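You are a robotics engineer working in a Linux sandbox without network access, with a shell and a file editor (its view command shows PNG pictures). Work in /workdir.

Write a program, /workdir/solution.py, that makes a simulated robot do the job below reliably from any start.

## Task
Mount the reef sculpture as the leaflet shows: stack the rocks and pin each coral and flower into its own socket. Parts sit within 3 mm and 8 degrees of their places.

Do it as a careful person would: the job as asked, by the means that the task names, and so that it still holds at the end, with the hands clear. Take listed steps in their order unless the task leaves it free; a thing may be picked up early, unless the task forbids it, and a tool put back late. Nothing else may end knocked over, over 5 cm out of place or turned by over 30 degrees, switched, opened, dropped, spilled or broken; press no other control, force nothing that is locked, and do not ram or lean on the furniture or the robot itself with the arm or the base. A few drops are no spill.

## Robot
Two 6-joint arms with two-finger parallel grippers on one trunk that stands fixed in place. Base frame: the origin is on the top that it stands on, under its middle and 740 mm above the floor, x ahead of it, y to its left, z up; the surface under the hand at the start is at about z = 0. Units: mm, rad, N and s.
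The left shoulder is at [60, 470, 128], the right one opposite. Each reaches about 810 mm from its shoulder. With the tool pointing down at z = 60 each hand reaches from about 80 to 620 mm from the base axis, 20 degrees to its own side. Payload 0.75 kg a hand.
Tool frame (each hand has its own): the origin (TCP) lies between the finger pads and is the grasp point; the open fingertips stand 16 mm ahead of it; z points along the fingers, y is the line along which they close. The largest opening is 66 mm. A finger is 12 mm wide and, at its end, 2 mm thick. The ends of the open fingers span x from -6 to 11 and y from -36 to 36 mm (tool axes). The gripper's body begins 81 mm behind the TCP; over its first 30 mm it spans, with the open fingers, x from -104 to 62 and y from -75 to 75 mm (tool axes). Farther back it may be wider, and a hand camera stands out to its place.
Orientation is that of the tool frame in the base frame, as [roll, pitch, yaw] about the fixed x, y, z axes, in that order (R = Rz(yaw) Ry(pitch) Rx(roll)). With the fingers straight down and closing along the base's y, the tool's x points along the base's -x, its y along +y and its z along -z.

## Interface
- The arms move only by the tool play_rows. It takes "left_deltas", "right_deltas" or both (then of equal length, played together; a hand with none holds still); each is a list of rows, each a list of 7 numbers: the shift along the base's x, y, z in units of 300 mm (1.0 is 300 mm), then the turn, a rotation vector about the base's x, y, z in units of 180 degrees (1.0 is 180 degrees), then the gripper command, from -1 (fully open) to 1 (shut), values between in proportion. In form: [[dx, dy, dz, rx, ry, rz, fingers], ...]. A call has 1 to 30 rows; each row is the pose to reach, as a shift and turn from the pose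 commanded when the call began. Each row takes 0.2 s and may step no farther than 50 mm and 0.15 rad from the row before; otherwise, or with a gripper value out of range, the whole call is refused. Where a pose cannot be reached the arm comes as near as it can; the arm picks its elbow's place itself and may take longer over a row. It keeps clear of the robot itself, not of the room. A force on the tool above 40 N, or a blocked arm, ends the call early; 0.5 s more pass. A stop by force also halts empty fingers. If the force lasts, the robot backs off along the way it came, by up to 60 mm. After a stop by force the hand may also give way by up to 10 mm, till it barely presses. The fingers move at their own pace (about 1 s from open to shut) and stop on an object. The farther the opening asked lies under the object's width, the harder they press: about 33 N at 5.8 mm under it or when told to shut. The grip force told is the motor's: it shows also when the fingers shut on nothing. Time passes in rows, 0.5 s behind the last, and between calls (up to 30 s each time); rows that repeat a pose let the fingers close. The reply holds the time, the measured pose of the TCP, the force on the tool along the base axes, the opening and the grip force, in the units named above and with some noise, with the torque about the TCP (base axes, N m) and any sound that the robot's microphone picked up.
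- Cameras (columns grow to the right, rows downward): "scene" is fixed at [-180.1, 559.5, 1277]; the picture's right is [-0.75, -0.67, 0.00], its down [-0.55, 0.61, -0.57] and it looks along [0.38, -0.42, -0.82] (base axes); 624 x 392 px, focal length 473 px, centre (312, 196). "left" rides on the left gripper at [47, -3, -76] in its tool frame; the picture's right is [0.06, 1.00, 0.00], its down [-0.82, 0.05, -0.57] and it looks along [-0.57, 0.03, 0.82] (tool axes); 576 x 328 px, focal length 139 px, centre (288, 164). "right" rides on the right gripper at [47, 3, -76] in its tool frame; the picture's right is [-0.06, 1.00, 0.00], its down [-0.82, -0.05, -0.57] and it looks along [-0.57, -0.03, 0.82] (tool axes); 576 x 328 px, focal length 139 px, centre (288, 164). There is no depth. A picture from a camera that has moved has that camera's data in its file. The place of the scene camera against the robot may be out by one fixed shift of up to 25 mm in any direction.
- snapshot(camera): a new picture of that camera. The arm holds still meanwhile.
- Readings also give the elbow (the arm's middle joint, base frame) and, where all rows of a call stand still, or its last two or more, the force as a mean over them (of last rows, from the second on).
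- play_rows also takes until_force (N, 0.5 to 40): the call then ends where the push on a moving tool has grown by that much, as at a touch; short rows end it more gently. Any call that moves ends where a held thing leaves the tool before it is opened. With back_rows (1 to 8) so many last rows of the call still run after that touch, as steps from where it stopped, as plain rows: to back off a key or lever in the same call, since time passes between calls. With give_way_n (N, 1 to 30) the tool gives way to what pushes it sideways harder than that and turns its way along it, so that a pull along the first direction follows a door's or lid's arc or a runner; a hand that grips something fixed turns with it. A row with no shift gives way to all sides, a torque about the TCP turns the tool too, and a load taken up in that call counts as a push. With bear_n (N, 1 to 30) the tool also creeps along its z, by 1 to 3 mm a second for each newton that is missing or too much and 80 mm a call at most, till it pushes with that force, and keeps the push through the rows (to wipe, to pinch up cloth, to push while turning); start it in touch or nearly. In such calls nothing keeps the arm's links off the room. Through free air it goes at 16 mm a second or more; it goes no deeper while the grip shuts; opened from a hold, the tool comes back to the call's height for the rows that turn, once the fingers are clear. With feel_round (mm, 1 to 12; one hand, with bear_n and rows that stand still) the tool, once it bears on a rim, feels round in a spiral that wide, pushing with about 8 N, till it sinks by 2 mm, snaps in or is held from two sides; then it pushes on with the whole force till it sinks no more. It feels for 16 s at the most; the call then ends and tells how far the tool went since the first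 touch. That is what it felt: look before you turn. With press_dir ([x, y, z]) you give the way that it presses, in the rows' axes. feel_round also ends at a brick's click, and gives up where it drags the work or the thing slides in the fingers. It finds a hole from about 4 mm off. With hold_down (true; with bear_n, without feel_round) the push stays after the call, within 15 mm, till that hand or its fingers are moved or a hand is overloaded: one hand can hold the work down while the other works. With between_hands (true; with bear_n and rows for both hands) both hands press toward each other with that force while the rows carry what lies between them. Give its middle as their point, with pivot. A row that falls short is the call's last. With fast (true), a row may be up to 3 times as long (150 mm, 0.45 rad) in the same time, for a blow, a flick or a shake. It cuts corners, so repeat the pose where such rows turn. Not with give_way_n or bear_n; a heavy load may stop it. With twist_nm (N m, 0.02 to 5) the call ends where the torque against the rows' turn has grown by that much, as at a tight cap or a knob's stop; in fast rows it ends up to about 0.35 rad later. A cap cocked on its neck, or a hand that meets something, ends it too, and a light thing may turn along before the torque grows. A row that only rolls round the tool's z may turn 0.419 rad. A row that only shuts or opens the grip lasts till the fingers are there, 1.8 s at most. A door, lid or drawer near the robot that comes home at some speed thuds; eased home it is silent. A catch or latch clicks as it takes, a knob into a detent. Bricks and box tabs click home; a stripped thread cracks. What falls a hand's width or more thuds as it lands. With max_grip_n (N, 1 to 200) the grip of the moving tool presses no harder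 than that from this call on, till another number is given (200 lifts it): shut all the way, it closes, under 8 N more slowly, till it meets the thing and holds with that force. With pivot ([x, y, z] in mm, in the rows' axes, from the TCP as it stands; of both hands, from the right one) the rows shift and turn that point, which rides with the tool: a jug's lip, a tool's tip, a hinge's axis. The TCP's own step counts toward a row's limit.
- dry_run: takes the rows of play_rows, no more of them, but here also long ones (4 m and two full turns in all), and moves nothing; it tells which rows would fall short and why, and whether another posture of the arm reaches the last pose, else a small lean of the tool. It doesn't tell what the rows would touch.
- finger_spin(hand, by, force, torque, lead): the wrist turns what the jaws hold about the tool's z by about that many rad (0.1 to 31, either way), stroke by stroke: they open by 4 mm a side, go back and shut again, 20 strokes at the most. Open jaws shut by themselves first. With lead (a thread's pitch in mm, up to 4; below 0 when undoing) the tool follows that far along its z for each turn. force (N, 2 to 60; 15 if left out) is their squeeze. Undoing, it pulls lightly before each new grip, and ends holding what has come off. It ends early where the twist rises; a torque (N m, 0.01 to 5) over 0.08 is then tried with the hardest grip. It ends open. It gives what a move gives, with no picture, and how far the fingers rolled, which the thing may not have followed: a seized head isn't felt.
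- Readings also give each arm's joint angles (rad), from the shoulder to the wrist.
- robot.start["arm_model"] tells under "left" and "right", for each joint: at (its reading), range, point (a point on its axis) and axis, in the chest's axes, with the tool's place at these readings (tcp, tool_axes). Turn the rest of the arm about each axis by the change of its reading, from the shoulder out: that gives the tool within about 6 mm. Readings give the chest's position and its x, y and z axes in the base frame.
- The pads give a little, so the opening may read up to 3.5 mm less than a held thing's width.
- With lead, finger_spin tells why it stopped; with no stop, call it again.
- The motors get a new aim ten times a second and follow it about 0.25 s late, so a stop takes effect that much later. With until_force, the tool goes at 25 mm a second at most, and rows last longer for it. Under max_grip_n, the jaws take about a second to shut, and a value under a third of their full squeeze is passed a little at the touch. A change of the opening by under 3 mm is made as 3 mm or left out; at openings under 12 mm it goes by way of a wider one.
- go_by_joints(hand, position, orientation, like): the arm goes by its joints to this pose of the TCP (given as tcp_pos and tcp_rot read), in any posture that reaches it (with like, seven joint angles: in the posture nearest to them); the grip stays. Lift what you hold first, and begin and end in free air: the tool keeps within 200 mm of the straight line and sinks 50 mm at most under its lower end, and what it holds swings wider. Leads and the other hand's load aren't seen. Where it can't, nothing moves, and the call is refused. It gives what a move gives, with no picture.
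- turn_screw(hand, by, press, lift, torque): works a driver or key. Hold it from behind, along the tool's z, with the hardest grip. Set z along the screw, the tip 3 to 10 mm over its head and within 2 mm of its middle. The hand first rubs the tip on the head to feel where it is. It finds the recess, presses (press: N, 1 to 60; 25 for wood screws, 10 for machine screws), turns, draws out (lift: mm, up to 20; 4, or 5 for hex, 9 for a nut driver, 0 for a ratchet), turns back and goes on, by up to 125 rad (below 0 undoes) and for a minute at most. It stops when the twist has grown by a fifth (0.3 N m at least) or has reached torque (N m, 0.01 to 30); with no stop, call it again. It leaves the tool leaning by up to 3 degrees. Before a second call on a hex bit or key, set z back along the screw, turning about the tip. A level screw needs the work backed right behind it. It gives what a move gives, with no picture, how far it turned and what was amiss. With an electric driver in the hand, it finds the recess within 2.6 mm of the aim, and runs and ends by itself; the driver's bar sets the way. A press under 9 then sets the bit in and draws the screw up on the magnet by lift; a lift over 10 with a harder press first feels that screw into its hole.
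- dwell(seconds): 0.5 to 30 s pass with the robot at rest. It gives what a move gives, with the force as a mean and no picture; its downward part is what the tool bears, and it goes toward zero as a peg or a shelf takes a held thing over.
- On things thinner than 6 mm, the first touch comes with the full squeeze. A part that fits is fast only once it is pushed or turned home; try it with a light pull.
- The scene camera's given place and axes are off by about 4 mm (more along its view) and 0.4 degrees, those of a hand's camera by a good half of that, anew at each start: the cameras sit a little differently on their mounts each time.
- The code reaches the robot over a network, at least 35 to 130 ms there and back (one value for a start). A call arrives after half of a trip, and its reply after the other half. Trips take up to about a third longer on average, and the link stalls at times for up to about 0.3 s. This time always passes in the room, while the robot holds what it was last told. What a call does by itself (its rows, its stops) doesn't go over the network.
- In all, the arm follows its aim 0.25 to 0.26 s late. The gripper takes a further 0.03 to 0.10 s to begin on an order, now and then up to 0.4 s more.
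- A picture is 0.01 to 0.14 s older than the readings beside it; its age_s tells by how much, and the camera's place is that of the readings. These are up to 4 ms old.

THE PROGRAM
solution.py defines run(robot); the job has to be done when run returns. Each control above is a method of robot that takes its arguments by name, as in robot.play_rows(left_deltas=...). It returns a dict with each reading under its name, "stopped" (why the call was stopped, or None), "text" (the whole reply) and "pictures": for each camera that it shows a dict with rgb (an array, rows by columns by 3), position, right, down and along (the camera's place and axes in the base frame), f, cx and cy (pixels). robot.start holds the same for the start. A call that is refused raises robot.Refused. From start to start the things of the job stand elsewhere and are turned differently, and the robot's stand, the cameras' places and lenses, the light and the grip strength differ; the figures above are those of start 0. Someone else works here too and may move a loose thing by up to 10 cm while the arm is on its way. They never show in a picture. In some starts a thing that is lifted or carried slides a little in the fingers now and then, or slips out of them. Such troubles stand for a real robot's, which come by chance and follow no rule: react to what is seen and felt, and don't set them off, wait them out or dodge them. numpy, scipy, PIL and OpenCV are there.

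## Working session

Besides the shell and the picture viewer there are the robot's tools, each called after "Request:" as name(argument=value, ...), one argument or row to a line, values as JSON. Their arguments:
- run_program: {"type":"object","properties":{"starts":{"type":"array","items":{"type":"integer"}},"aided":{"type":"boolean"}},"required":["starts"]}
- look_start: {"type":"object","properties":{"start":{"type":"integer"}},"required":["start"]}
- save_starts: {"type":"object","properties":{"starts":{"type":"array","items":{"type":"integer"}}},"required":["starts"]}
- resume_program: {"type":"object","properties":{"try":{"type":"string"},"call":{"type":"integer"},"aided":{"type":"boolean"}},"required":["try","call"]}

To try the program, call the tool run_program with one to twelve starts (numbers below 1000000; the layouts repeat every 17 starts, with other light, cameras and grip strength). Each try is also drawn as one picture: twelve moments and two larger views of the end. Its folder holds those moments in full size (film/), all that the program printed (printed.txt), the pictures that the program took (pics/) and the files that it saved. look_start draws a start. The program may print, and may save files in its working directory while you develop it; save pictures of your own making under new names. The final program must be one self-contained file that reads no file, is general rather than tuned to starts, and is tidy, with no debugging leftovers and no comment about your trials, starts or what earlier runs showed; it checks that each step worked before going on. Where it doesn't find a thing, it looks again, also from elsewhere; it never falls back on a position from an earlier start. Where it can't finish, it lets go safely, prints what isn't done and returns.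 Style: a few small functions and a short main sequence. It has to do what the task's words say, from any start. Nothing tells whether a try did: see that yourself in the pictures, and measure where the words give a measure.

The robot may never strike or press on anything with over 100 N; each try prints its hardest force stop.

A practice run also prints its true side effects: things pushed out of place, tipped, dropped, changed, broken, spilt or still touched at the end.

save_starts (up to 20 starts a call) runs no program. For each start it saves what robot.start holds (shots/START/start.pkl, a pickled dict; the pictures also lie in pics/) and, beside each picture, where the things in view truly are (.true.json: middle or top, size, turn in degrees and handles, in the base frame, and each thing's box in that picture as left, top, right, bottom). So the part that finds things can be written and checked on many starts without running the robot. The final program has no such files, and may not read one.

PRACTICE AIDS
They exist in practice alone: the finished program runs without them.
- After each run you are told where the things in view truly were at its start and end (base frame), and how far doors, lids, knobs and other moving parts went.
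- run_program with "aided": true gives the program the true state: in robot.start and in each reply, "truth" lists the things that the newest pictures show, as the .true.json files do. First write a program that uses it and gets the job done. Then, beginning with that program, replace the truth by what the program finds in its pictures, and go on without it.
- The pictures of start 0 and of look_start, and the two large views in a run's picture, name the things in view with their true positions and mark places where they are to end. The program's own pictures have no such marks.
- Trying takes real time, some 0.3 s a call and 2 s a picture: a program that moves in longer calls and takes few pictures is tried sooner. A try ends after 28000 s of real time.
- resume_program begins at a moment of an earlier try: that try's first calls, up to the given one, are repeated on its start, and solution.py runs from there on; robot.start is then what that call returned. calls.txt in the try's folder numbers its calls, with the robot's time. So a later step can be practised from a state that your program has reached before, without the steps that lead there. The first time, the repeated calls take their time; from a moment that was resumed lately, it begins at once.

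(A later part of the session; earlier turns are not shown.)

```bash
cd /workdir && cat src/30_find.py src/32_solid.py src/35_rock.py src/45_leaflet.py
```

```text
# ---------------------------------------------------------------- finding things by colour

TINTS = {"rose": "red", "coral": "red", "dahlia": "yellow", "frill": "green", "sponge": "blue", "lily": "white"}


def ramp(x, low, high):
    return np.clip((x - low) / (high - low), 0, 1)


def chroma(rgb, grey):
    """Redness, blueness and brightness as log ratios to the camera's grey."""
    level = np.log((rgb + np.float32(6)) / np.float32(grey + 6))
    return level[..., 0] - level[..., 1], level[..., 2] - level[..., 1], level[..., 1]


def tinted(rgb, grey, tint):
    """How far each pixel has this tint rather than that of wood or rock (0 to 1)."""
    red, blue, light = chroma(rgb, grey)
    purple = 0.75 * red + 0.66 * blue
    if tint == "red":
        return ramp(purple, 0.12, 0.36)
    if tint == "green":
        return ramp(np.minimum(0.05 - red, -purple), 0.06, 0.3)
    if tint == "blue":
        return ramp(np.minimum(blue, -red), 0.03, 0.25)
    if tint == "yellow":
        return ramp(np.minimum(-blue - 0.3 + 2 * np.minimum(red - 0.1, 0), -purple), 0.1, 0.34)
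    return ramp(np.hypot(red, blue), 0.14, 0.07) * ramp(light, -0.9, -0.6)


def blobs(view, tint):
    """Ray, angular width and pinkness of each whole patch of this tint."""
    mask = (tinted(view.rgb, view.arm.grey, tint) > 0.5).astype(np.uint8)
    count, label = cv2.connectedComponents(cv2.morphologyEx(mask, cv2.MORPH_CLOSE, np.ones((3, 3))))
    cut = set(label[cv2.erode(view.clear, np.ones((3, 3)), borderValue=0) == 0])
    area = np.bincount(label.ravel())
    for k in range(1, count):
        if k not in cut and 20 < area[k] < 6000:
            rows, columns = np.nonzero(label == k)
            rays = view.rays(np.c_[columns, rows])
            weight = (rays @ view.sight[:, 2]) ** 3 / view.focal ** 2
            red, blue, _ = chroma(view.rgb[rows, columns], view.arm.grey)
            yield unit(weight @ rays), 2 * np.sqrt(weight.sum() / np.pi), np.median(blue[red >= np.median(red)])


def coloured_spots(views, least=3):
    """Kind and place of each small coloured thing on which enough pictures agree."""
    spots = []
    for tint in dict.fromkeys(TINTS.values()):
        seen = [(k, *blob) for k, view in enumerate(views) for blob in blobs(view, tint)]
        if len(seen) < 2:
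            continue
        owner, rays, widths, pinkness = map(np.array, zip(*seen))
        eyes = np.array([v.eye for v in views])[owner]
        a, b = np.nonzero((owner[:, None] < owner) & (rays @ rays.T < 0.98)
                          & (abs(((eyes[:, None] - eyes) * unit(np.cross(rays[:, None], rays) + 1e-9)).sum(2)) < 5))
        if len(a) == 0:
            continue
        both = np.r_[a, b]
        points = crossings(eyes[both], rays[both], np.tile(np.arange(len(a)), 2), np.ones(len(both)))
        points = points[((points > [-60, -620, 0]) & (points < [780, 620, 330])).all(1)]
        depth = points @ rays.T - (eyes * rays).sum(1)
        off = norm(points[:, None] - eyes - depth[..., None] * rays, axis=2)
        votes = (off < 7) * (depth * widths > 14) * (depth * widths < 48) * (1 - off / 14)
        while len(points) and (votes > 0).sum(1).max() >= least:
            best = (votes.sum(1) * ((votes > 0).sum(1) >= least)).argmax()
            k = np.flatnonzero(votes[best])
            place = crossings(eyes[k], rays[k], 0 * k, depth[best, k] ** -2.0)[0]
            kind = next(name for name in TINTS if TINTS[name] == tint)
            spots.append(("coral" if tint == "red" and np.median(pinkness[k]) < 0.04 else kind, place, len(k)))
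            votes[:, (off[best] < 18) & (depth[best] > 0)] = 0
    return spots


# ---------------------------------------------------------------- room that things take up

class Solid:
    """A box under a point, its upright edges rounded."""

    def __init__(self, top, axes, half, height, rounding=0.0):
        self.centre, self.axes = np.asarray(top) - axes[:, 2] * height / 2, axes
        self.half, self.rounding = np.r_[half, height / 2], rounding

    def gap(self, points):
        out = abs((points - self.centre) @ self.axes) - self.half
        x, y = out[..., 0] + self.rounding, out[..., 1] + self.rounding
        side = np.hypot(np.maximum(x, 0), np.maximum(y, 0)) + np.minimum(np.maximum(x, y), 0) - self.rounding
        return np.where((side > 0) & (out[..., 2] > 0), np.hypot(side, out[..., 2]), np.maximum(side, out[..., 2]))

    def rim(self):
        """Points along its upper and lower edge."""
        way = np.c_[AROUND[::2], 0 * AROUND[::2, 0]]
        points = np.sign(way) * (self.half - self.rounding) + way * self.rounding
        return self.centre + np.vstack([points + self.half * UP, points - self.half * UP]) @ self.axes.T


def column(top, axes, radius, height):
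    return Solid(top, axes, (radius, radius), height, radius)


def ground_under(solids, point):
    """The height of the highest top below a point."""
    drop = point - np.arange(0, point[2] + 30, 0.25)[:, None] * UP
    return drop[(np.min([s.gap(drop) for s in solids], 0) <= 0).argmax(), 2]


AROUND = np.array([[np.cos(a), np.sin(a)] for a in np.arange(32) * np.pi / 16])
PAD = np.array([1.0, 0.0, 7.0])    # where the fingers take hold, in the tool frame


class Thing:
    """A rock or a part, with its pose."""
    place, axes, mounted = None, np.eye(3), False

    def at(self, point):
        return self.place + point @ self.axes.T

    @property
    def pose(self):
        return self.place, self.axes

    @pose.setter
    def pose(self, pose):
        self.place, self.axes = pose

    @staticmethod
    def hold(yaw, pitch, height):
        """Its pose in the tool frame when it is gripped from this side and at this height."""
        axes = tool(yaw, pitch).T
        return PAD - axes[:, 2] * height, axes


def within(frame, pose):
    """A pose as seen from a frame."""
    return (pose[0] - frame[0]) @ frame[1], frame[1].T @ pose[1]


def beyond(frame, pose):
    """Undoes within."""
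    return frame[0] + frame[1] @ pose[0], frame[1] @ pose[1]


def holder(pose, hold):
    """The tool's pose that puts a held thing at this pose."""
    axes = pose[1] @ hold[1].T
    return pose[0] - axes @ hold[0], axes


# ---------------------------------------------------------------- finding rocks by their socket rings

def mirrored(*corners):
    return np.array(sorted({(x * a, y * b, 0.0) for x, y in corners for a in (1, -1) for b in (1, -1)}))


class Rock(Thing):
    """Its pose is that of the middle of its top."""
    turns = [0.0]

    def holds(self):
        return [self.hold(yaw * DEG, pitch * DEG, self.grip) for yaw in range(0, 360, 15) for pitch in (10, 20, 30, 38)]

    def solids(self):
        return [Solid(self.place, self.axes, self.half, self.height, min(self.half))]

    def middle(self):
        return self.place

    def refit(self, scene, views, spread):
        """Refines its pose; tells whether it is there."""
        return fit_rings(views, self, spread) >= min(2, len(self.sockets))


class Base(Rock):
    name, half, height = "base", (104, 126), BASE_TOP - PLATE_TOP
    sockets = mirrored((0, 111), (52.9, 90), (85.6, 34.3))
    label = np.array([-99, -110, -height])

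    def solids(self):
        return super().solids() + [Solid(self.at(-self.height * UP), self.axes, (113, 137), PLATE_TOP),
                                   Solid(self.at(12 * UP), self.axes, (6, 40), 12, 6)]


class MiddleRock(Rock):
    """Gripped by the dowel on its top; sits on the two pins of the base."""
    name, half, height, width, grip, entry = "middle rock", (62, 78), MIDDLE_HEIGHT, 24, 13.5, 12.0
    sockets = mirrored((0, 64.1), (43.8, 35.8))

    def solids(self):
        return super().solids() + [column(self.at(18 * UP), self.axes, 11, 18)]


class PeakRock(Rock):
    name, half, height, width, grip, entry = "peak rock", (27, 27), 37.0, 54, -13.0, 18.0
    sockets = np.zeros((1, 3))


def in_range(view, plane, reach):
    """The slices of a level grid that lie within this reach of a camera."""
    return tuple(slice(*np.searchsorted(line, [at - reach, at + reach]))
                 for line, at in ((plane[:, 0, 0], view.eye[0]), (plane[0, :, 1], view.eye[1])))


def ring_likeness(views, plane):
    """How much each point of a level grid looks like the middle of a dark-centred ring."""
    step = norm(plane[1, 0] - plane[0, 0])
    x, y, _ = grid(0, step * round(9 / step), step).T
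    radius = np.hypot(x, y)
    inner = ramp(radius, 6.4, 5.6) + 1.5 * ramp(radius, 3.4, 2.6)
    around = [ramp(radius, 6.6, 7.2) * ramp(radius, 9.0, 8.4) * side for side in
              (x >= abs(y), -x >= abs(y), y >= abs(x), -y >= abs(x))]
    total, weights = np.zeros(plane.shape[:2]), np.zeros(plane.shape[:2])
    for view in views:
        near = in_range(view, plane, 240)
        distance = norm(plane[near] - view.eye, axis=2)
        weight = ramp((view.eye[2] - plane[0, 0, 2]) / distance, 0.35, 0.7) * ramp(distance, 330, 130)
        if weight.any():
            colours, seen = view.sample(plane[near])
            blue = np.log(colours[..., 2] + np.float32(25))
            middle, *rim = (cv2.filter2D(blue, -1, k / k.sum()) for k in (inner, *around))
            weight *= cv2.erode(seen.astype(np.uint8), np.ones(radius.shape))
            total[near] += weight * np.clip(np.min(rim, 0) - middle, -0.1, 0.8)
            weights[near] += weight
    return total / (weights + 0.02)


def ring_near(views, guess, reach=4.0):
    """The middle of the ring near this point, or None."""
    plane = grid(guess, reach + 9, 0.5)
    score = ring_likeness(views, plane)[18:-18, 18:-18]
    i, j = np.unravel_index(score.argmax(), score.shape)
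    if score[i, j] < 0.12 or min(i, j) == 0 or max(i, j) == len(score) - 1:
        return None
    weight = np.maximum(score - 0.7 * score[i, j], 0)
    return np.tensordot(weight, plane[18:-18, 18:-18], 2) / weight.sum()


def overhead(views, plane, measure):
    """The mean of a measure of colour at each point of a level grid, over the pictures from above it."""
    total, count = np.zeros(plane.shape[:2]), np.zeros(plane.shape[:2])
    for view in views:
        reach = 1.5 * (view.eye[2] - plane[0, 0, 2])
        near = in_range(view, plane, reach)
        if plane[near].size:
            colours, seen = view.sample(plane[near])
            seen &= norm(plane[near][..., :2] - view.eye[:2], axis=2) < reach
            total[near] += seen * measure(colours, view.arm.grey)
            count[near] += seen
    return total / np.maximum(count, 1)


def best_layout(score, plane, marks, yaws, signs=None):
    """Mean score, place and axes where this layout of marks lies best on a map."""
    step = norm(plane[1, 0] - plane[0, 0])
    signs = np.ones(len(marks)) if signs is None else signs
    rim = int(norm(marks, axis=1).max() / step) + 2
    score = np.pad(np.float32(score), rim)
    best = (-1.0, None, None)
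    for yaw in yaws:
        steps = np.rint(marks @ rot_z(yaw).T / step).astype(int)
        mean = sum(score[rim + i:i - rim, rim + j:j - rim] * float(s) for (i, j, _), s in zip(steps, signs)) / len(steps)
        i, j = np.unravel_index(mean.argmax(), mean.shape)
        if mean[i, j] > best[0]:
            best = mean[i, j], plane[i, j], rot_z(yaw)
    return best


def fit_rings(views, rock, spread):
    """Refines a rock's pose, given the spread of its shift and turn.  Returns how many rings agree."""
    reach = max(4.0, np.round(2.5 * spread[:3, :3].max()))
    seen = [(k, view.eye, ring_near([view], rock.at(s), reach)) for view in views for k, s in enumerate(rock.sockets)]
    seen = [(k, eye, unit(ring - eye)) for k, eye, ring in seen if ring is not None]
    if not seen:
        return 0
    which, eyes, rays = map(np.array, zip(*seen))

    def pose(x):
        shift, turn = (spread @ x).reshape(2, 3)
        return rock.place + shift, turned(turn) @ rock.axes

    def misfit(x):
        place, axes = pose(x)
        return np.cross(place + rock.sockets[which] @ axes.T - eyes, rays).ravel()

    x = adjust(lambda x: misfit(x) / 0.3, 6, start=adjust(lambda x: misfit(x) / 2, 6, 3))
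    agreeing = len(set(which[norm(misfit(x).reshape(-1, 3), axis=1) < 1.2]))
    rock.place, rock.axes = pose(x)
    return agreeing


def table_map(height, step):
    return grid([360, 0, height], (400, 620), step)


def find_rock(views, rock, floors, spots=(), taken=()):
    """Searches the table for a rock on one of these floors.  A part that stands in a socket counts as its ring."""
    found = []
    for floor in floors:
        plane = table_map(floor + rock.height, 1.0)
        score = cv2.dilate(np.clip(ring_likeness(views, plane), 0, 0.3), np.ones((3, 3)))[::2, ::2]
        plane = plane[::2, ::2]
        if len(rock.sockets) == 1:
            stone = overhead(views, plane, lambda rgb, grey: tinted(rgb, grey, "white"))
            score *= ramp(cv2.blur(stone, (17, 17)), 0.2, 0.6)
        for _, place, _ in spots:
            if 5 < place[2] - plane[0, 0, 2] < 30:
                score = np.maximum(score, 0.25 * ramp(norm(plane[..., :2] - place[:2], axis=2), 10, 0))
        for ring in taken:
            score[norm(plane - ring, axis=2) < 24] = 0
        yaws = np.arange(-90, 90, 1.0) * DEG if len(rock.sockets) > 1 else [0.0]
        found.append(best_layout(cv2.GaussianBlur(score, (0, 0), 0.6), plane, rock.sockets, yaws))
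        if found[-1][0] > 0.26:
            break
    score, place, axes = max(found, key=lambda f: f[0])
    if score < 0.12:
        raise Trouble(f"the {rock.name} is not in sight")
    rock.pose = place, axes
    fit_rings(views, rock, np.diag([2, 2, 1, 0.004, 0.004, 0.02]))
    note(rock.name, [round(float(f[0]), 2) for f in found], rock.place, turn_of(rock.axes) / DEG)  #D


# ---------------------------------------------------------------- the boards and the leaflet

BOARD_HALF = np.array([159.0, 120.0])


def find_boards(views, furniture):
    """The two boards that hold the kit: rectangles darker and redder than the table."""
    def board_tint(rgb, grey):
        red, blue, light = chroma(rgb, grey)
        return np.clip(0.75 * red + 0.66 * blue - 0.1 * light, -0.06, 0.14)

    plane = table_map(BOARD_TOP, 2.0)
    score = cv2.blur(overhead(views, plane, board_tint), (3, 3))
    score = np.minimum(score - np.percentile(score, 30), 0.08)
    for solid in furniture:
        score[solid.gap(plane) < 30] = 0
    edge = np.array([(s, t) for t in np.linspace(-0.9, 0.9, 13) for s in (-1, 1)])
    edge = np.vstack([edge, edge[:, ::-1]])
    marks = np.vstack([np.c_[edge * BOARD_HALF + np.trunc(edge) * out, 0 * edge[:, 0]] for out in (-4, -12, 4, 12)])
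    boards = []
    for _ in range(2):
        contrast, place, axes = best_layout(score, plane, marks, np.arange(-6, 6.1, 0.5) * DEG,
                                            np.repeat([1, 1, -1, -1], len(edge)))
        note("board", contrast, place, heading(axes[:, 0]) / DEG)  #D
        if contrast < 0.008:
            raise Trouble("a board is not in sight")
        boards.append(Solid(place, axes, BOARD_HALF, BOARD_TOP))
        score[boards[-1].gap(plane - UP) < 0] = 0
    return boards


def disc_kind(rgb, grey):
    """The kind of part that a disc of the leaflet stands for."""
    red, blue, _ = (np.median(c) for c in chroma(rgb, grey))
    if np.hypot(red, blue) < 0.12:
        return "lily"
    hues = {"rose": 25, "coral": -5, "dahlia": -78, "frill": -145, "sponge": 135}
    return max(hues, key=lambda kind: np.cos(hues[kind] * DEG - np.arctan2(blue, red)))


def read_leaflet(views, spots, marks):
    """The room that the leaflet takes up, and the kind of part that its plan shows at each of these marks."""
    discs = np.array([place for kind, place, _ in spots if place[2] > 70 and kind != "lily"])
    if len(discs) < 8:
        raise Trouble("the leaflet is not in sight")
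    centre = np.median(discs, 0)
    x, y, z = (discs - centre).T
    shift, skew, lean = adjust(lambda p: (x - 30 * p[0] - p[1] * y - p[2] * z) / 3, 3, 10)
    normal = unit(np.array([-1, skew, lean]))
    left = unit(np.cross(normal, UP))
    axes = np.column_stack([np.cross(left, normal), left, normal])
    sheet = grid(0, (170, 280), 2.0) @ axes.T + centre + [30 * shift, 0, 0]
    pictures = [(view, *view.sample(sheet)) for view in views if unit(view.eye - centre) @ normal > 0.6]
    colourful = sum(seen * ramp(np.hypot(*chroma(rgb, view.arm.grey)[:2]), 0.1, 0.3) for view, rgb, seen in pictures)
    colourful = cv2.blur(colourful / np.maximum(sum(seen for _, _, seen in pictures), 1), (9, 9))
    signs = np.where(marks.any(1), 1, -1)
    between = (marks[:, None] + marks)[np.triu(abs(norm(marks[:, None] - marks, axis=2) - 66) < 8)] / 2
    _, centre, _ = best_layout(colourful, sheet, np.vstack([marks, between]), [0.0], np.r_[signs, [-1] * len(between)])
    kinds = []
    for mark in marks:
        disc = (np.c_[AROUND, 0 * AROUND[:, 0]][None] * 13 + mark) @ axes.T + centre
        shown = sorted(((norm(v.eye - disc[0, 0]), v, *v.sample(disc)) for v, _, _ in pictures), key=lambda s: s[0])
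        votes = [disc_kind(rgb, view.arm.grey) for _, view, rgb, seen in shown if seen.all()][:5]
        if not votes:
            raise Trouble("a part of the leaflet is not in sight")
        kinds.append(max(votes, key=votes.count))
        note(mark[:2], votes) if len(set(votes)) > 1 else None  #D
    note("leaflet", centre, normal, "".join(k[0] for k in kinds))  #D
    middle = centre - 70 * left
    return [Solid(middle + 3 * axes[:, 0] + 2 * normal, axes, (155, 214), 170)], kinds
```

```bash
cd /workdir && cat src/50_scene.py src/60_plan.py
```

```text
# ---------------------------------------------------------------- what is where

# Places to look from: x, distance from the middle, z, and the tool's yaw towards the middle and pitch.
LOOKOUTS = [
    (180, 200, 170, 30, -20), (180, 160, 170, 0, -20), (140, 200, 170, -30, -20), (260, 240, 170, -90, -20),
    (330, 450, 170, -70, 30), (400, 330, 170, -45, 35), (280, 0, 200, 20, 40), (300, 60, 190, 10, 12),
    (430, 230, 190, 20, 30), (340, 120, 180, 70, 25), (380, 40, 190, 100, 15), (380, 150, 190, 110, 35),
    (270, 330, 170, 130, 15), (220, 360, 170, 150, -20), (220, 480, 170, 120, -20), (220, 480, 170, 90, -20),
    (460, 440, 170, 90, -20), (460, 440, 170, 120, -20), (540, 360, 170, 150, -20), (580, 440, 170, 90, -20),
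    (620, 400, 200, 30, 20), (620, 400, 200, 0, 20), (540, 400, 170, -60, -20), (470, 430, 200, -10, 28)]


class Seat:
    """Where a thing of one kind belongs on a rock."""

    def __init__(self, name, rock, point):
        self.name, self.rock, self.point, self.thing, self.misses = name, rock, point, None, 0

    @property
    def pose(self):
        return self.rock.at(self.point), self.rock.axes


class Scene:
    def __init__(self, robot):
        self.arms = [Arm(robot, side) for side in ("left", "right")]
        self.rocks = self.base, self.middle, self.peak = Base(), MiddleRock(), PeakRock()
        self.seats = [Seat(top.name, below, top.height * UP) for below, top in zip(self.rocks, self.rocks[1:])]
        self.parts, self.boards, self.leaflet = [], [], []
        self.fresh = False    # whether the table was surveyed since a thing was last taken
        self.furniture = [Solid([340, 0, TABLE_TOP], np.eye(3), (900, 900), 200), column(1300 * UP, np.eye(3), 50, 1300)]
        self.furniture += self.feet()

    def feet(self):
        return [column(np.r_[(arm.shoulder + arm.errors[6:9])[:2], z], np.eye(3), r, z)
                for arm in self.arms for r, z in ((108, 22), (72, 170))]

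    def things(self):
        held = [arm.held for arm in self.arms]
        return [t for t in [*self.rocks, *self.parts] if t.place is not None and t not in held]

    def solids(self, *without):
        return self.furniture + self.boards + self.leaflet + [s for t in self.things() if t not in without for s in t.solids()]

    def outlines(self, views, part):
        rocks = [t.solids()[0] for t in self.things() if isinstance(t, Rock)]
        parts = [t for t in self.things() if isinstance(t, Part)]
        return outlines_of(views, part, self.furniture[:1] + self.boards + self.leaflet + rocks, rocks, parts)

    def identify(self, views, part):
        ground = ground_under(self.solids(*self.parts), part.middle())
        return identify(self.outlines(views, part), part, ground)

    def move_with(self, rock, before):
        """What is mounted on a rock follows it from the pose that it had."""
        for seat in self.seats:
            if seat.rock is rock and seat.thing:
                was = seat.thing.pose
                seat.thing.pose = beyond(rock.pose, within(before, was))
                self.move_with(seat.thing, was)

    def learn_kit(self, views):
        """Finds what stays as it is: the arms' errors, the cameras' colours, the boards and the plan."""
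        calibrate(self.arms, views)
        np.save("cal.npy", [arm.errors for arm in self.arms])  #D
        self.furniture[2:] = self.feet()
        find_rock(views, self.base, [PLATE_TOP])
        for arm in self.arms:
            samples = [v.sample(grid(self.base.place, 25, 5)) for v in views if v.arm is arm]
            arm.grey = np.median(np.vstack([rgb[seen] for rgb, seen in samples]), 0)
        self.boards = find_boards(views, self.furniture[1:])
        sockets = [(rock, socket) for rock in self.rocks for socket in rock.sockets]
        self.leaflet, kinds = read_leaflet(views, coloured_spots(views), np.array([s for _, s in sockets]))
        self.seats[2:] = [Seat(kind, rock, socket - PIN * UP) for kind, (rock, socket) in zip(kinds, sockets)]

    def locate_base(self, views, spots):
        before = self.base.pose
        find_rock(views, self.base, [PLATE_TOP], spots)
        gold = [overhead(views, grid(self.base.at(self.base.label * [s, s, 1]), 9, 3),
                         lambda rgb, grey: tinted(rgb, grey, "yellow")).mean() for s in (1, -1)]
        if gold[1] > gold[0] + 0.05:
            self.base.axes = self.base.axes @ rot_z(np.pi)
        self.move_with(self.base, before)

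    def locate_rocks(self, views):
        for k, rock in enumerate(self.rocks):
            if k and not rock.mounted:
                floors = [BOARD_TOP, TABLE_TOP] + [below.place[2] for below in self.rocks[:k]]
                find_rock(views, rock, floors, taken=[below.at(s) for below in self.rocks[:k] for s in below.sockets])

    def locate_parts(self, views, spots):
        self.parts = [t for t in self.parts if t.mounted or t not in self.things()]
        fixed, found = self.solids(*self.parts), []
        for kind, place, votes in sorted(spots, key=lambda s: -s[2]):
            height = place[2] - ground_under(fixed, place + 10 * UP)
            if (-3 < height < 45 and norm(place - self.base.at(self.base.label)) > 12
                    and all(s.gap(place) > 6 for s in self.leaflet + self.furniture[1:])
                    and all(norm(t.middle() - place) > 20 for t in self.things() if isinstance(t, Part))):
                found.append(Part(kind, place - Part(kind, np.zeros(3), np.eye(3)).middle(), np.eye(3)))
                self.parts.append(found[-1])
        agreement = {part: self.identify(views, part) for part in found}
        for part in sorted(found, key=agreement.get):
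            wanted = sum(seat.name == part.name for seat in self.seats)
            note(part.name, part.place, round(np.arccos(part.axes[2, 2]) / DEG), round(heading(part.axes[:, 2]) / DEG), agreement[part])  #D
            if agreement[part] < 0.2 or sum(t.name == part.name for t in self.parts) > wanted:
                note("   dropped")  #D
                self.parts.remove(part)

    def locate(self, views):
        """Finds everything anew; while a hand is full, only the base."""
        if not self.leaflet:
            self.learn_kit(views)
        spots = coloured_spots(views)
        self.locate_base(views, spots)
        if not any(arm.held for arm in self.arms):
            self.locate_rocks(views)
            self.locate_parts(views, spots)


# ---------------------------------------------------------------- keeping clear

# Balls that fill the hand, in the tool frame: x, y, z and radius.  Finger balls are for a shut gripper.
FINGER_BALLS = np.array([(1 + x * (5.5 + 0.34 * d), side * y, 16 - d, 0.03 * d) for d in (0, 5, 10, 16, 23, 32, 46, 65)
                         for x in (-1, 0, 1) for y in (0.01 + 0.07 * d, 2 + 0.41 * d) for side in (-1, 1)])
BODY_BALLS = np.array([(x, y, -84, 16) for x in (-7, 7) for y in range(-66, 67, 22)] + [
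    (52, 0, -82, 15), (30, 0, -85, 10), (-85, -10, -116, 30), (-85, 10, -116, 30), (-50, 0, -125, 18),
    (0, 0, -120, 34), (0, 0, -160, 48), (0, 0, -200, 50)])
ENOUGH = 7.0


def hand_balls(opening, carried=()):
    """The hand at this opening, with points (tool frame) of what it carries."""
    fingers = FINGER_BALLS + np.sign(FINGER_BALLS) * [0, opening / 2, 0, 0]
    return np.vstack([fingers, BODY_BALLS, *[np.c_[points, np.zeros(len(points))] for points in carried]])


def clearance(arm, stations, balls, solids, enough=ENOUGH):
    """The least gap between the solids and the hand or forearm, at each of these readings."""
    points = []
    for q in stations:
        place, axes = arm.pose(q)
        forearm = (rot_z(q[0] + arm.errors[0]) @ rot_y(q[1] + q[2]))[:, 2]
        points.append(place + np.vstack([balls[:, :3] @ axes.T, -HAND * axes[:, 2] - np.outer([60, 120, 180, 240], forearm)]))
    points, radii = np.array(points), np.r_[balls[:, 3], 45, 45, 45, 45]
    gaps = np.full(len(points), enough)
    for solid in solids:
        near = solid.gap(points[:, 0]) < 430
        if near.any():
            gaps[near] = np.minimum(gaps[near], (solid.gap(points[near]) - radii).min(1))
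    return gaps


def strain(q):
    """How awkward a posture is, on the scale of a clearance."""
    ends = 3 * ramp(q[2], 0.85, 0.55) + 5 * ramp(q[2], 0.62, 0.4) + 5 * ramp(np.minimum(q - LOWEST, HIGHEST - q).min(), 0.1, 0)
    cramped = 2 * ramp(q[4], 0.5, 0.25) + (6 * ramp(legroom(q), 16, -3) if q[2] > 2.2 else 0)
    return ends + cramped + 0.6 * abs(q[3]) + 0.25 * abs(q[5]) - 0.4 * q[2]


def rate(arm, poses, balls, solids, rise=35.0):
    """How good each pose of the tool is, to be come to from above."""
    scores = np.full(len(poses), -np.inf)
    stations = {k: arm.joints(*pose) for k, pose in enumerate(poses) if pose[1][2, 2] < -0.3}
    stations = {k: q for k, q in stations.items() if allowed(q) and allowed(arm.joints(poses[k][0] + rise * UP, poses[k][1]))}
    if stations:
        for (k, q), gap in zip(stations.items(), clearance(arm, stations.values(), balls, solids)):
            if gap > 0.3:
                scores[k] = (gap - max(3 - gap, 0) - strain(q) - 15 * abs(poses[k][1][2, 1])
                             - 4 * sum(abs(q - failed).max() < 0.3 for failed in arm.failed))
    return scores


def raised(arm, q, rise, pull=0.0):
    """Readings that have the tool higher up and pulled in, and nearer still where the arm is too short."""
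    place, axes = arm.pose(q)
    high = arm.joints(place + rise * UP - pull * rot_z(q[0])[:, 0], axes)
    stretch = max(BEND + 0.35 - high[2], 0)
    return np.clip(high + [0, -stretch / 2, stretch, 0, 0, 0], LOWEST + 0.01, HIGHEST - 0.01)


def route(scene, arm, goal):
    """Readings that lead to the goal over everything on the table."""
    held = arm.held
    carried = [(s.rim() - held.place) @ held.axes @ arm.hold[1].T + arm.hold[0] for s in held.solids()] if held else []
    balls, solids = hand_balls(max(arm.width, arm.opening), carried), scene.solids()

    def room(*stations):
        points = [np.linspace(a, b, int(max(norm(arm.pose(a)[0] - arm.pose(b)[0]), 250 * abs(a - b).max()) / 12) + 2)
                  for a, b in zip(stations, stations[1:])]
        points = np.vstack(points)
        feet = min(legroom(q) if q[2] > 2.2 else 20 for q in points)
        return min(clearance(arm, points, balls, solids, 20.0).min(), feet + 10)

    def ways_out(q):
        ways = [[raised(arm, q, rise)] for rise in (20, 60, 100, 150, 210)]
        ways += [[raised(arm, q, rise), raised(arm, q, rise + 60, pull)] for rise in (60, 150) for pull in (140, -90)]
        least = min(room(q, q), 6) - 3
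        return [way for way in ways if room(q, *way) >= least] or ways[:3]

    if room(arm.q, goal) >= 18:
        return [goal]
    hub = arm.joints([290, 250 * arm.sign, 280], tool(-0.7 * arm.sign, 0))
    pairs = sorted(product(enumerate(ways_out(arm.q)), enumerate(ways_out(goal))), key=lambda p: p[0][0] + p[1][0])
    best = -np.inf, None
    for via, ((_, out), (_, back)) in product(([], [hub]), pairs):
        best = max(best, (room(out[-1], *via, back[-1]), out + via + back[::-1] + [goal]), key=lambda way: way[0])
        if best[0] >= 18:
            break
    if best[0] > 1:
        return best[1]
    raise Trouble(f"the {arm.side} arm finds no free way")


# ---------------------------------------------------------------- choosing grips

OPEN_BY, RELEASE_BY = 14.0, 9.0    # how much wider than a thing the fingers are before and after they hold it


def best_of(scores, choices):
    k = int(np.argmax(scores))
    return scores[k], choices[k]


def plan_pick(scene, arm, thing, hold, pose):
    """Score and pose (turned about its axis, if it is round) in which to take a thing."""
    turns = [(pose[0], pose[1] @ rot_z(turn)) for turn in thing.turns]
    balls = hand_balls(min(thing.width + OPEN_BY, WIDE))
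    return best_of(rate(arm, [holder(p, hold) for p in turns], balls, scene.solids(thing)), turns)


def plan_seat(scene, arm, thing, hold, seat):
    """Score, turn about the seat's axis and the height above the seat at which to let go."""
    place, axes = seat.pose
    lean = np.degrees(np.arctan2(-hold[1][0, 2], -hold[1][2, 2]))
    part = isinstance(thing, Part)
    if part and not -35 < lean < 66:
        return -np.inf, None
    ways = list(product(thing.turns, (0.0, 3.0, 6.0) if part else (0.0,)))
    poses = [holder((place + short * UP, axes @ rot_z(turn)), hold) for turn, short in ways]
    scores = rate(arm, poses, hand_balls(min(thing.width + RELEASE_BY, WIDE)), scene.solids(thing), 45.0)
    return best_of(scores - [0.5 * short for _, short in ways] - 0.06 * abs(lean - 38) * part, ways)


def resting_places(scene, part, seat):
    """Poses on the table, with their scores, from which a part can go straight into its seat."""
    solids = scene.solids(part)[1:]
    spots = grid([260, 0, 12], (160, 500), 20).reshape(-1, 3)
    room = np.min([solid.gap(spots) for solid in solids], 0)
    spots = sorted(spots[room > 42], key=lambda spot: abs(spot[1]) + 0.3 * abs(spot[0] - 150))
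    chosen = []
    for spot in spots:
        if len(chosen) < 9 and all(norm(spot - other) > 55 for other in chosen):
            chosen.append(spot)
    tilted = [rot_z(yaw * DEG) @ rot_y(part.rest_tilt * DEG) for yaw in range(0, 360, 20)]
    rests = [((spot - 22 * axes[:, 2]) * [1, 1, 0] + 2.5 * UP, axes) for spot in chosen for axes in tilted]
    scores = np.full(len(rests), -np.inf)
    for arm, hold in product(scene.arms, part.holds()[3:10]):
        onward = plan_seat(scene, arm, part, hold, seat)[0]
        if onward > -np.inf:
            poses = [holder(rest, hold) for rest in rests]
            scores = np.maximum(scores, np.minimum(onward, rate(arm, poses, hand_balls(part.width + OPEN_BY), scene.solids(part))))
    return [(scores[k], rests[k]) for k in np.argsort(-scores)[:60] if scores[k] > -np.inf]


def plan_lay(scene, arm, part, hold, rests):
    """Score, pose in which to let go of a part and the pose in which it then rests."""
    ways, scores = [], []
    for (score, rest), tilt in product(rests, (part.rest_tilt, 80, 100)):
        axes = rest[1] @ rot_y((tilt - part.rest_tilt) * DEG)
        tip = rest[0] + part.neck * (rest[1][:, 2] - axes[:, 2])
        lowest = min(solid.rim()[:, 2].min() for solid in Part(part.name, tip, axes).solids())
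        ways.append(((tip + (TABLE_TOP + 0.5 - lowest) * UP, axes), rest))
        scores.append(score - 0.03 * (tilt - part.rest_tilt))
    if not ways:
        return -np.inf, None
    laying = rate(arm, [holder(pose, hold) for pose, _ in ways], hand_balls(part.width + OPEN_BY), scene.solids(part))
    return best_of(np.minimum(laying, scores) + 0.2 * np.maximum(laying, scores) - 1, ways)


def plan_grip(scene, thing, seat):
    """The arm, hold and pose in which to take a thing: for its seat, or else for laying it down better."""
    picks = [(*plan_pick(scene, arm, thing, hold, thing.pose), arm, hold) for arm in scene.arms for hold in thing.holds()]
    picks = [pick for pick in picks if pick[0] > -np.inf]
    if not picks:
        raise Trouble(f"the {thing.name} cannot be gripped where it is")
    onward = [plan_seat(scene, arm, thing, hold, seat)[0] for _, _, arm, hold in picks]
    if isinstance(thing, Part) and max(min(a, pick[0]) for a, pick in zip(onward, picks)) < 3:
        rests = resting_places(scene, thing, seat)
        onward = [max(a, plan_lay(scene, arm, thing, hold, rests)[0] - 2) for a, (_, _, arm, hold) in zip(onward, picks)]
    score, (_, pose, arm, hold) = best_of([min(a, pick[0]) + 0.3 * max(a, pick[0]) for a, pick in zip(onward, picks)], picks)
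    note("grip", thing.name, arm.side, "score", score, "pick", _, "hold", np.degrees(np.arctan2(-hold[1][0, 2], -hold[1][2, 2])))  #D
    if score == -np.inf:
        raise Trouble(f"no grip brings the {thing.name} to its place")
    return arm, hold, pose


def plan_looks(scene, arm, point, count):
    """Readings for close pictures of a point from sides that differ."""
    poses = [(point - axes @ [28, 0, depth], axes) for depth in (55, 85) for yaw in range(0, 360, 20)
             for axes in [tool(yaw * DEG, pitch * DEG) for pitch in (-35, -10, 15, 40)]]
    stations = [q for q in (arm.joints(*pose) for pose in poses) if allowed(q)]
    if not stations:
        return []
    solids = scene.solids()
    stations = np.array(stations)[clearance(arm, stations, hand_balls(WIDE), solids, 20.0) > 15]
    eyes = np.array([beyond(arm.pose(q), arm.lens())[0] for q in stations]).reshape(-1, 3)
    lines = np.linspace(point, eyes, 30)[1:]
    hidden = np.any([(s.gap(lines) < 2).any(0) for s in solids if s.gap(point) > 4], 0)
    stations, eyes = stations[~hidden], eyes[~hidden]
    chosen, apart, last = [], np.full(len(stations), 0.9), arm.q
    while len(chosen) < count and len(stations) and apart.max() > 0.25:
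        k = np.argmax(apart - 0.12 * abs(stations - last).max(1) - 0.05 * np.array([strain(q) for q in stations])
                      - norm(eyes - point, axis=1) / 400)
        apart = np.minimum(apart, norm(unit(eyes - point) - unit(eyes[k] - point), axis=1))
        chosen.append(last := stations[k])
    return chosen
```

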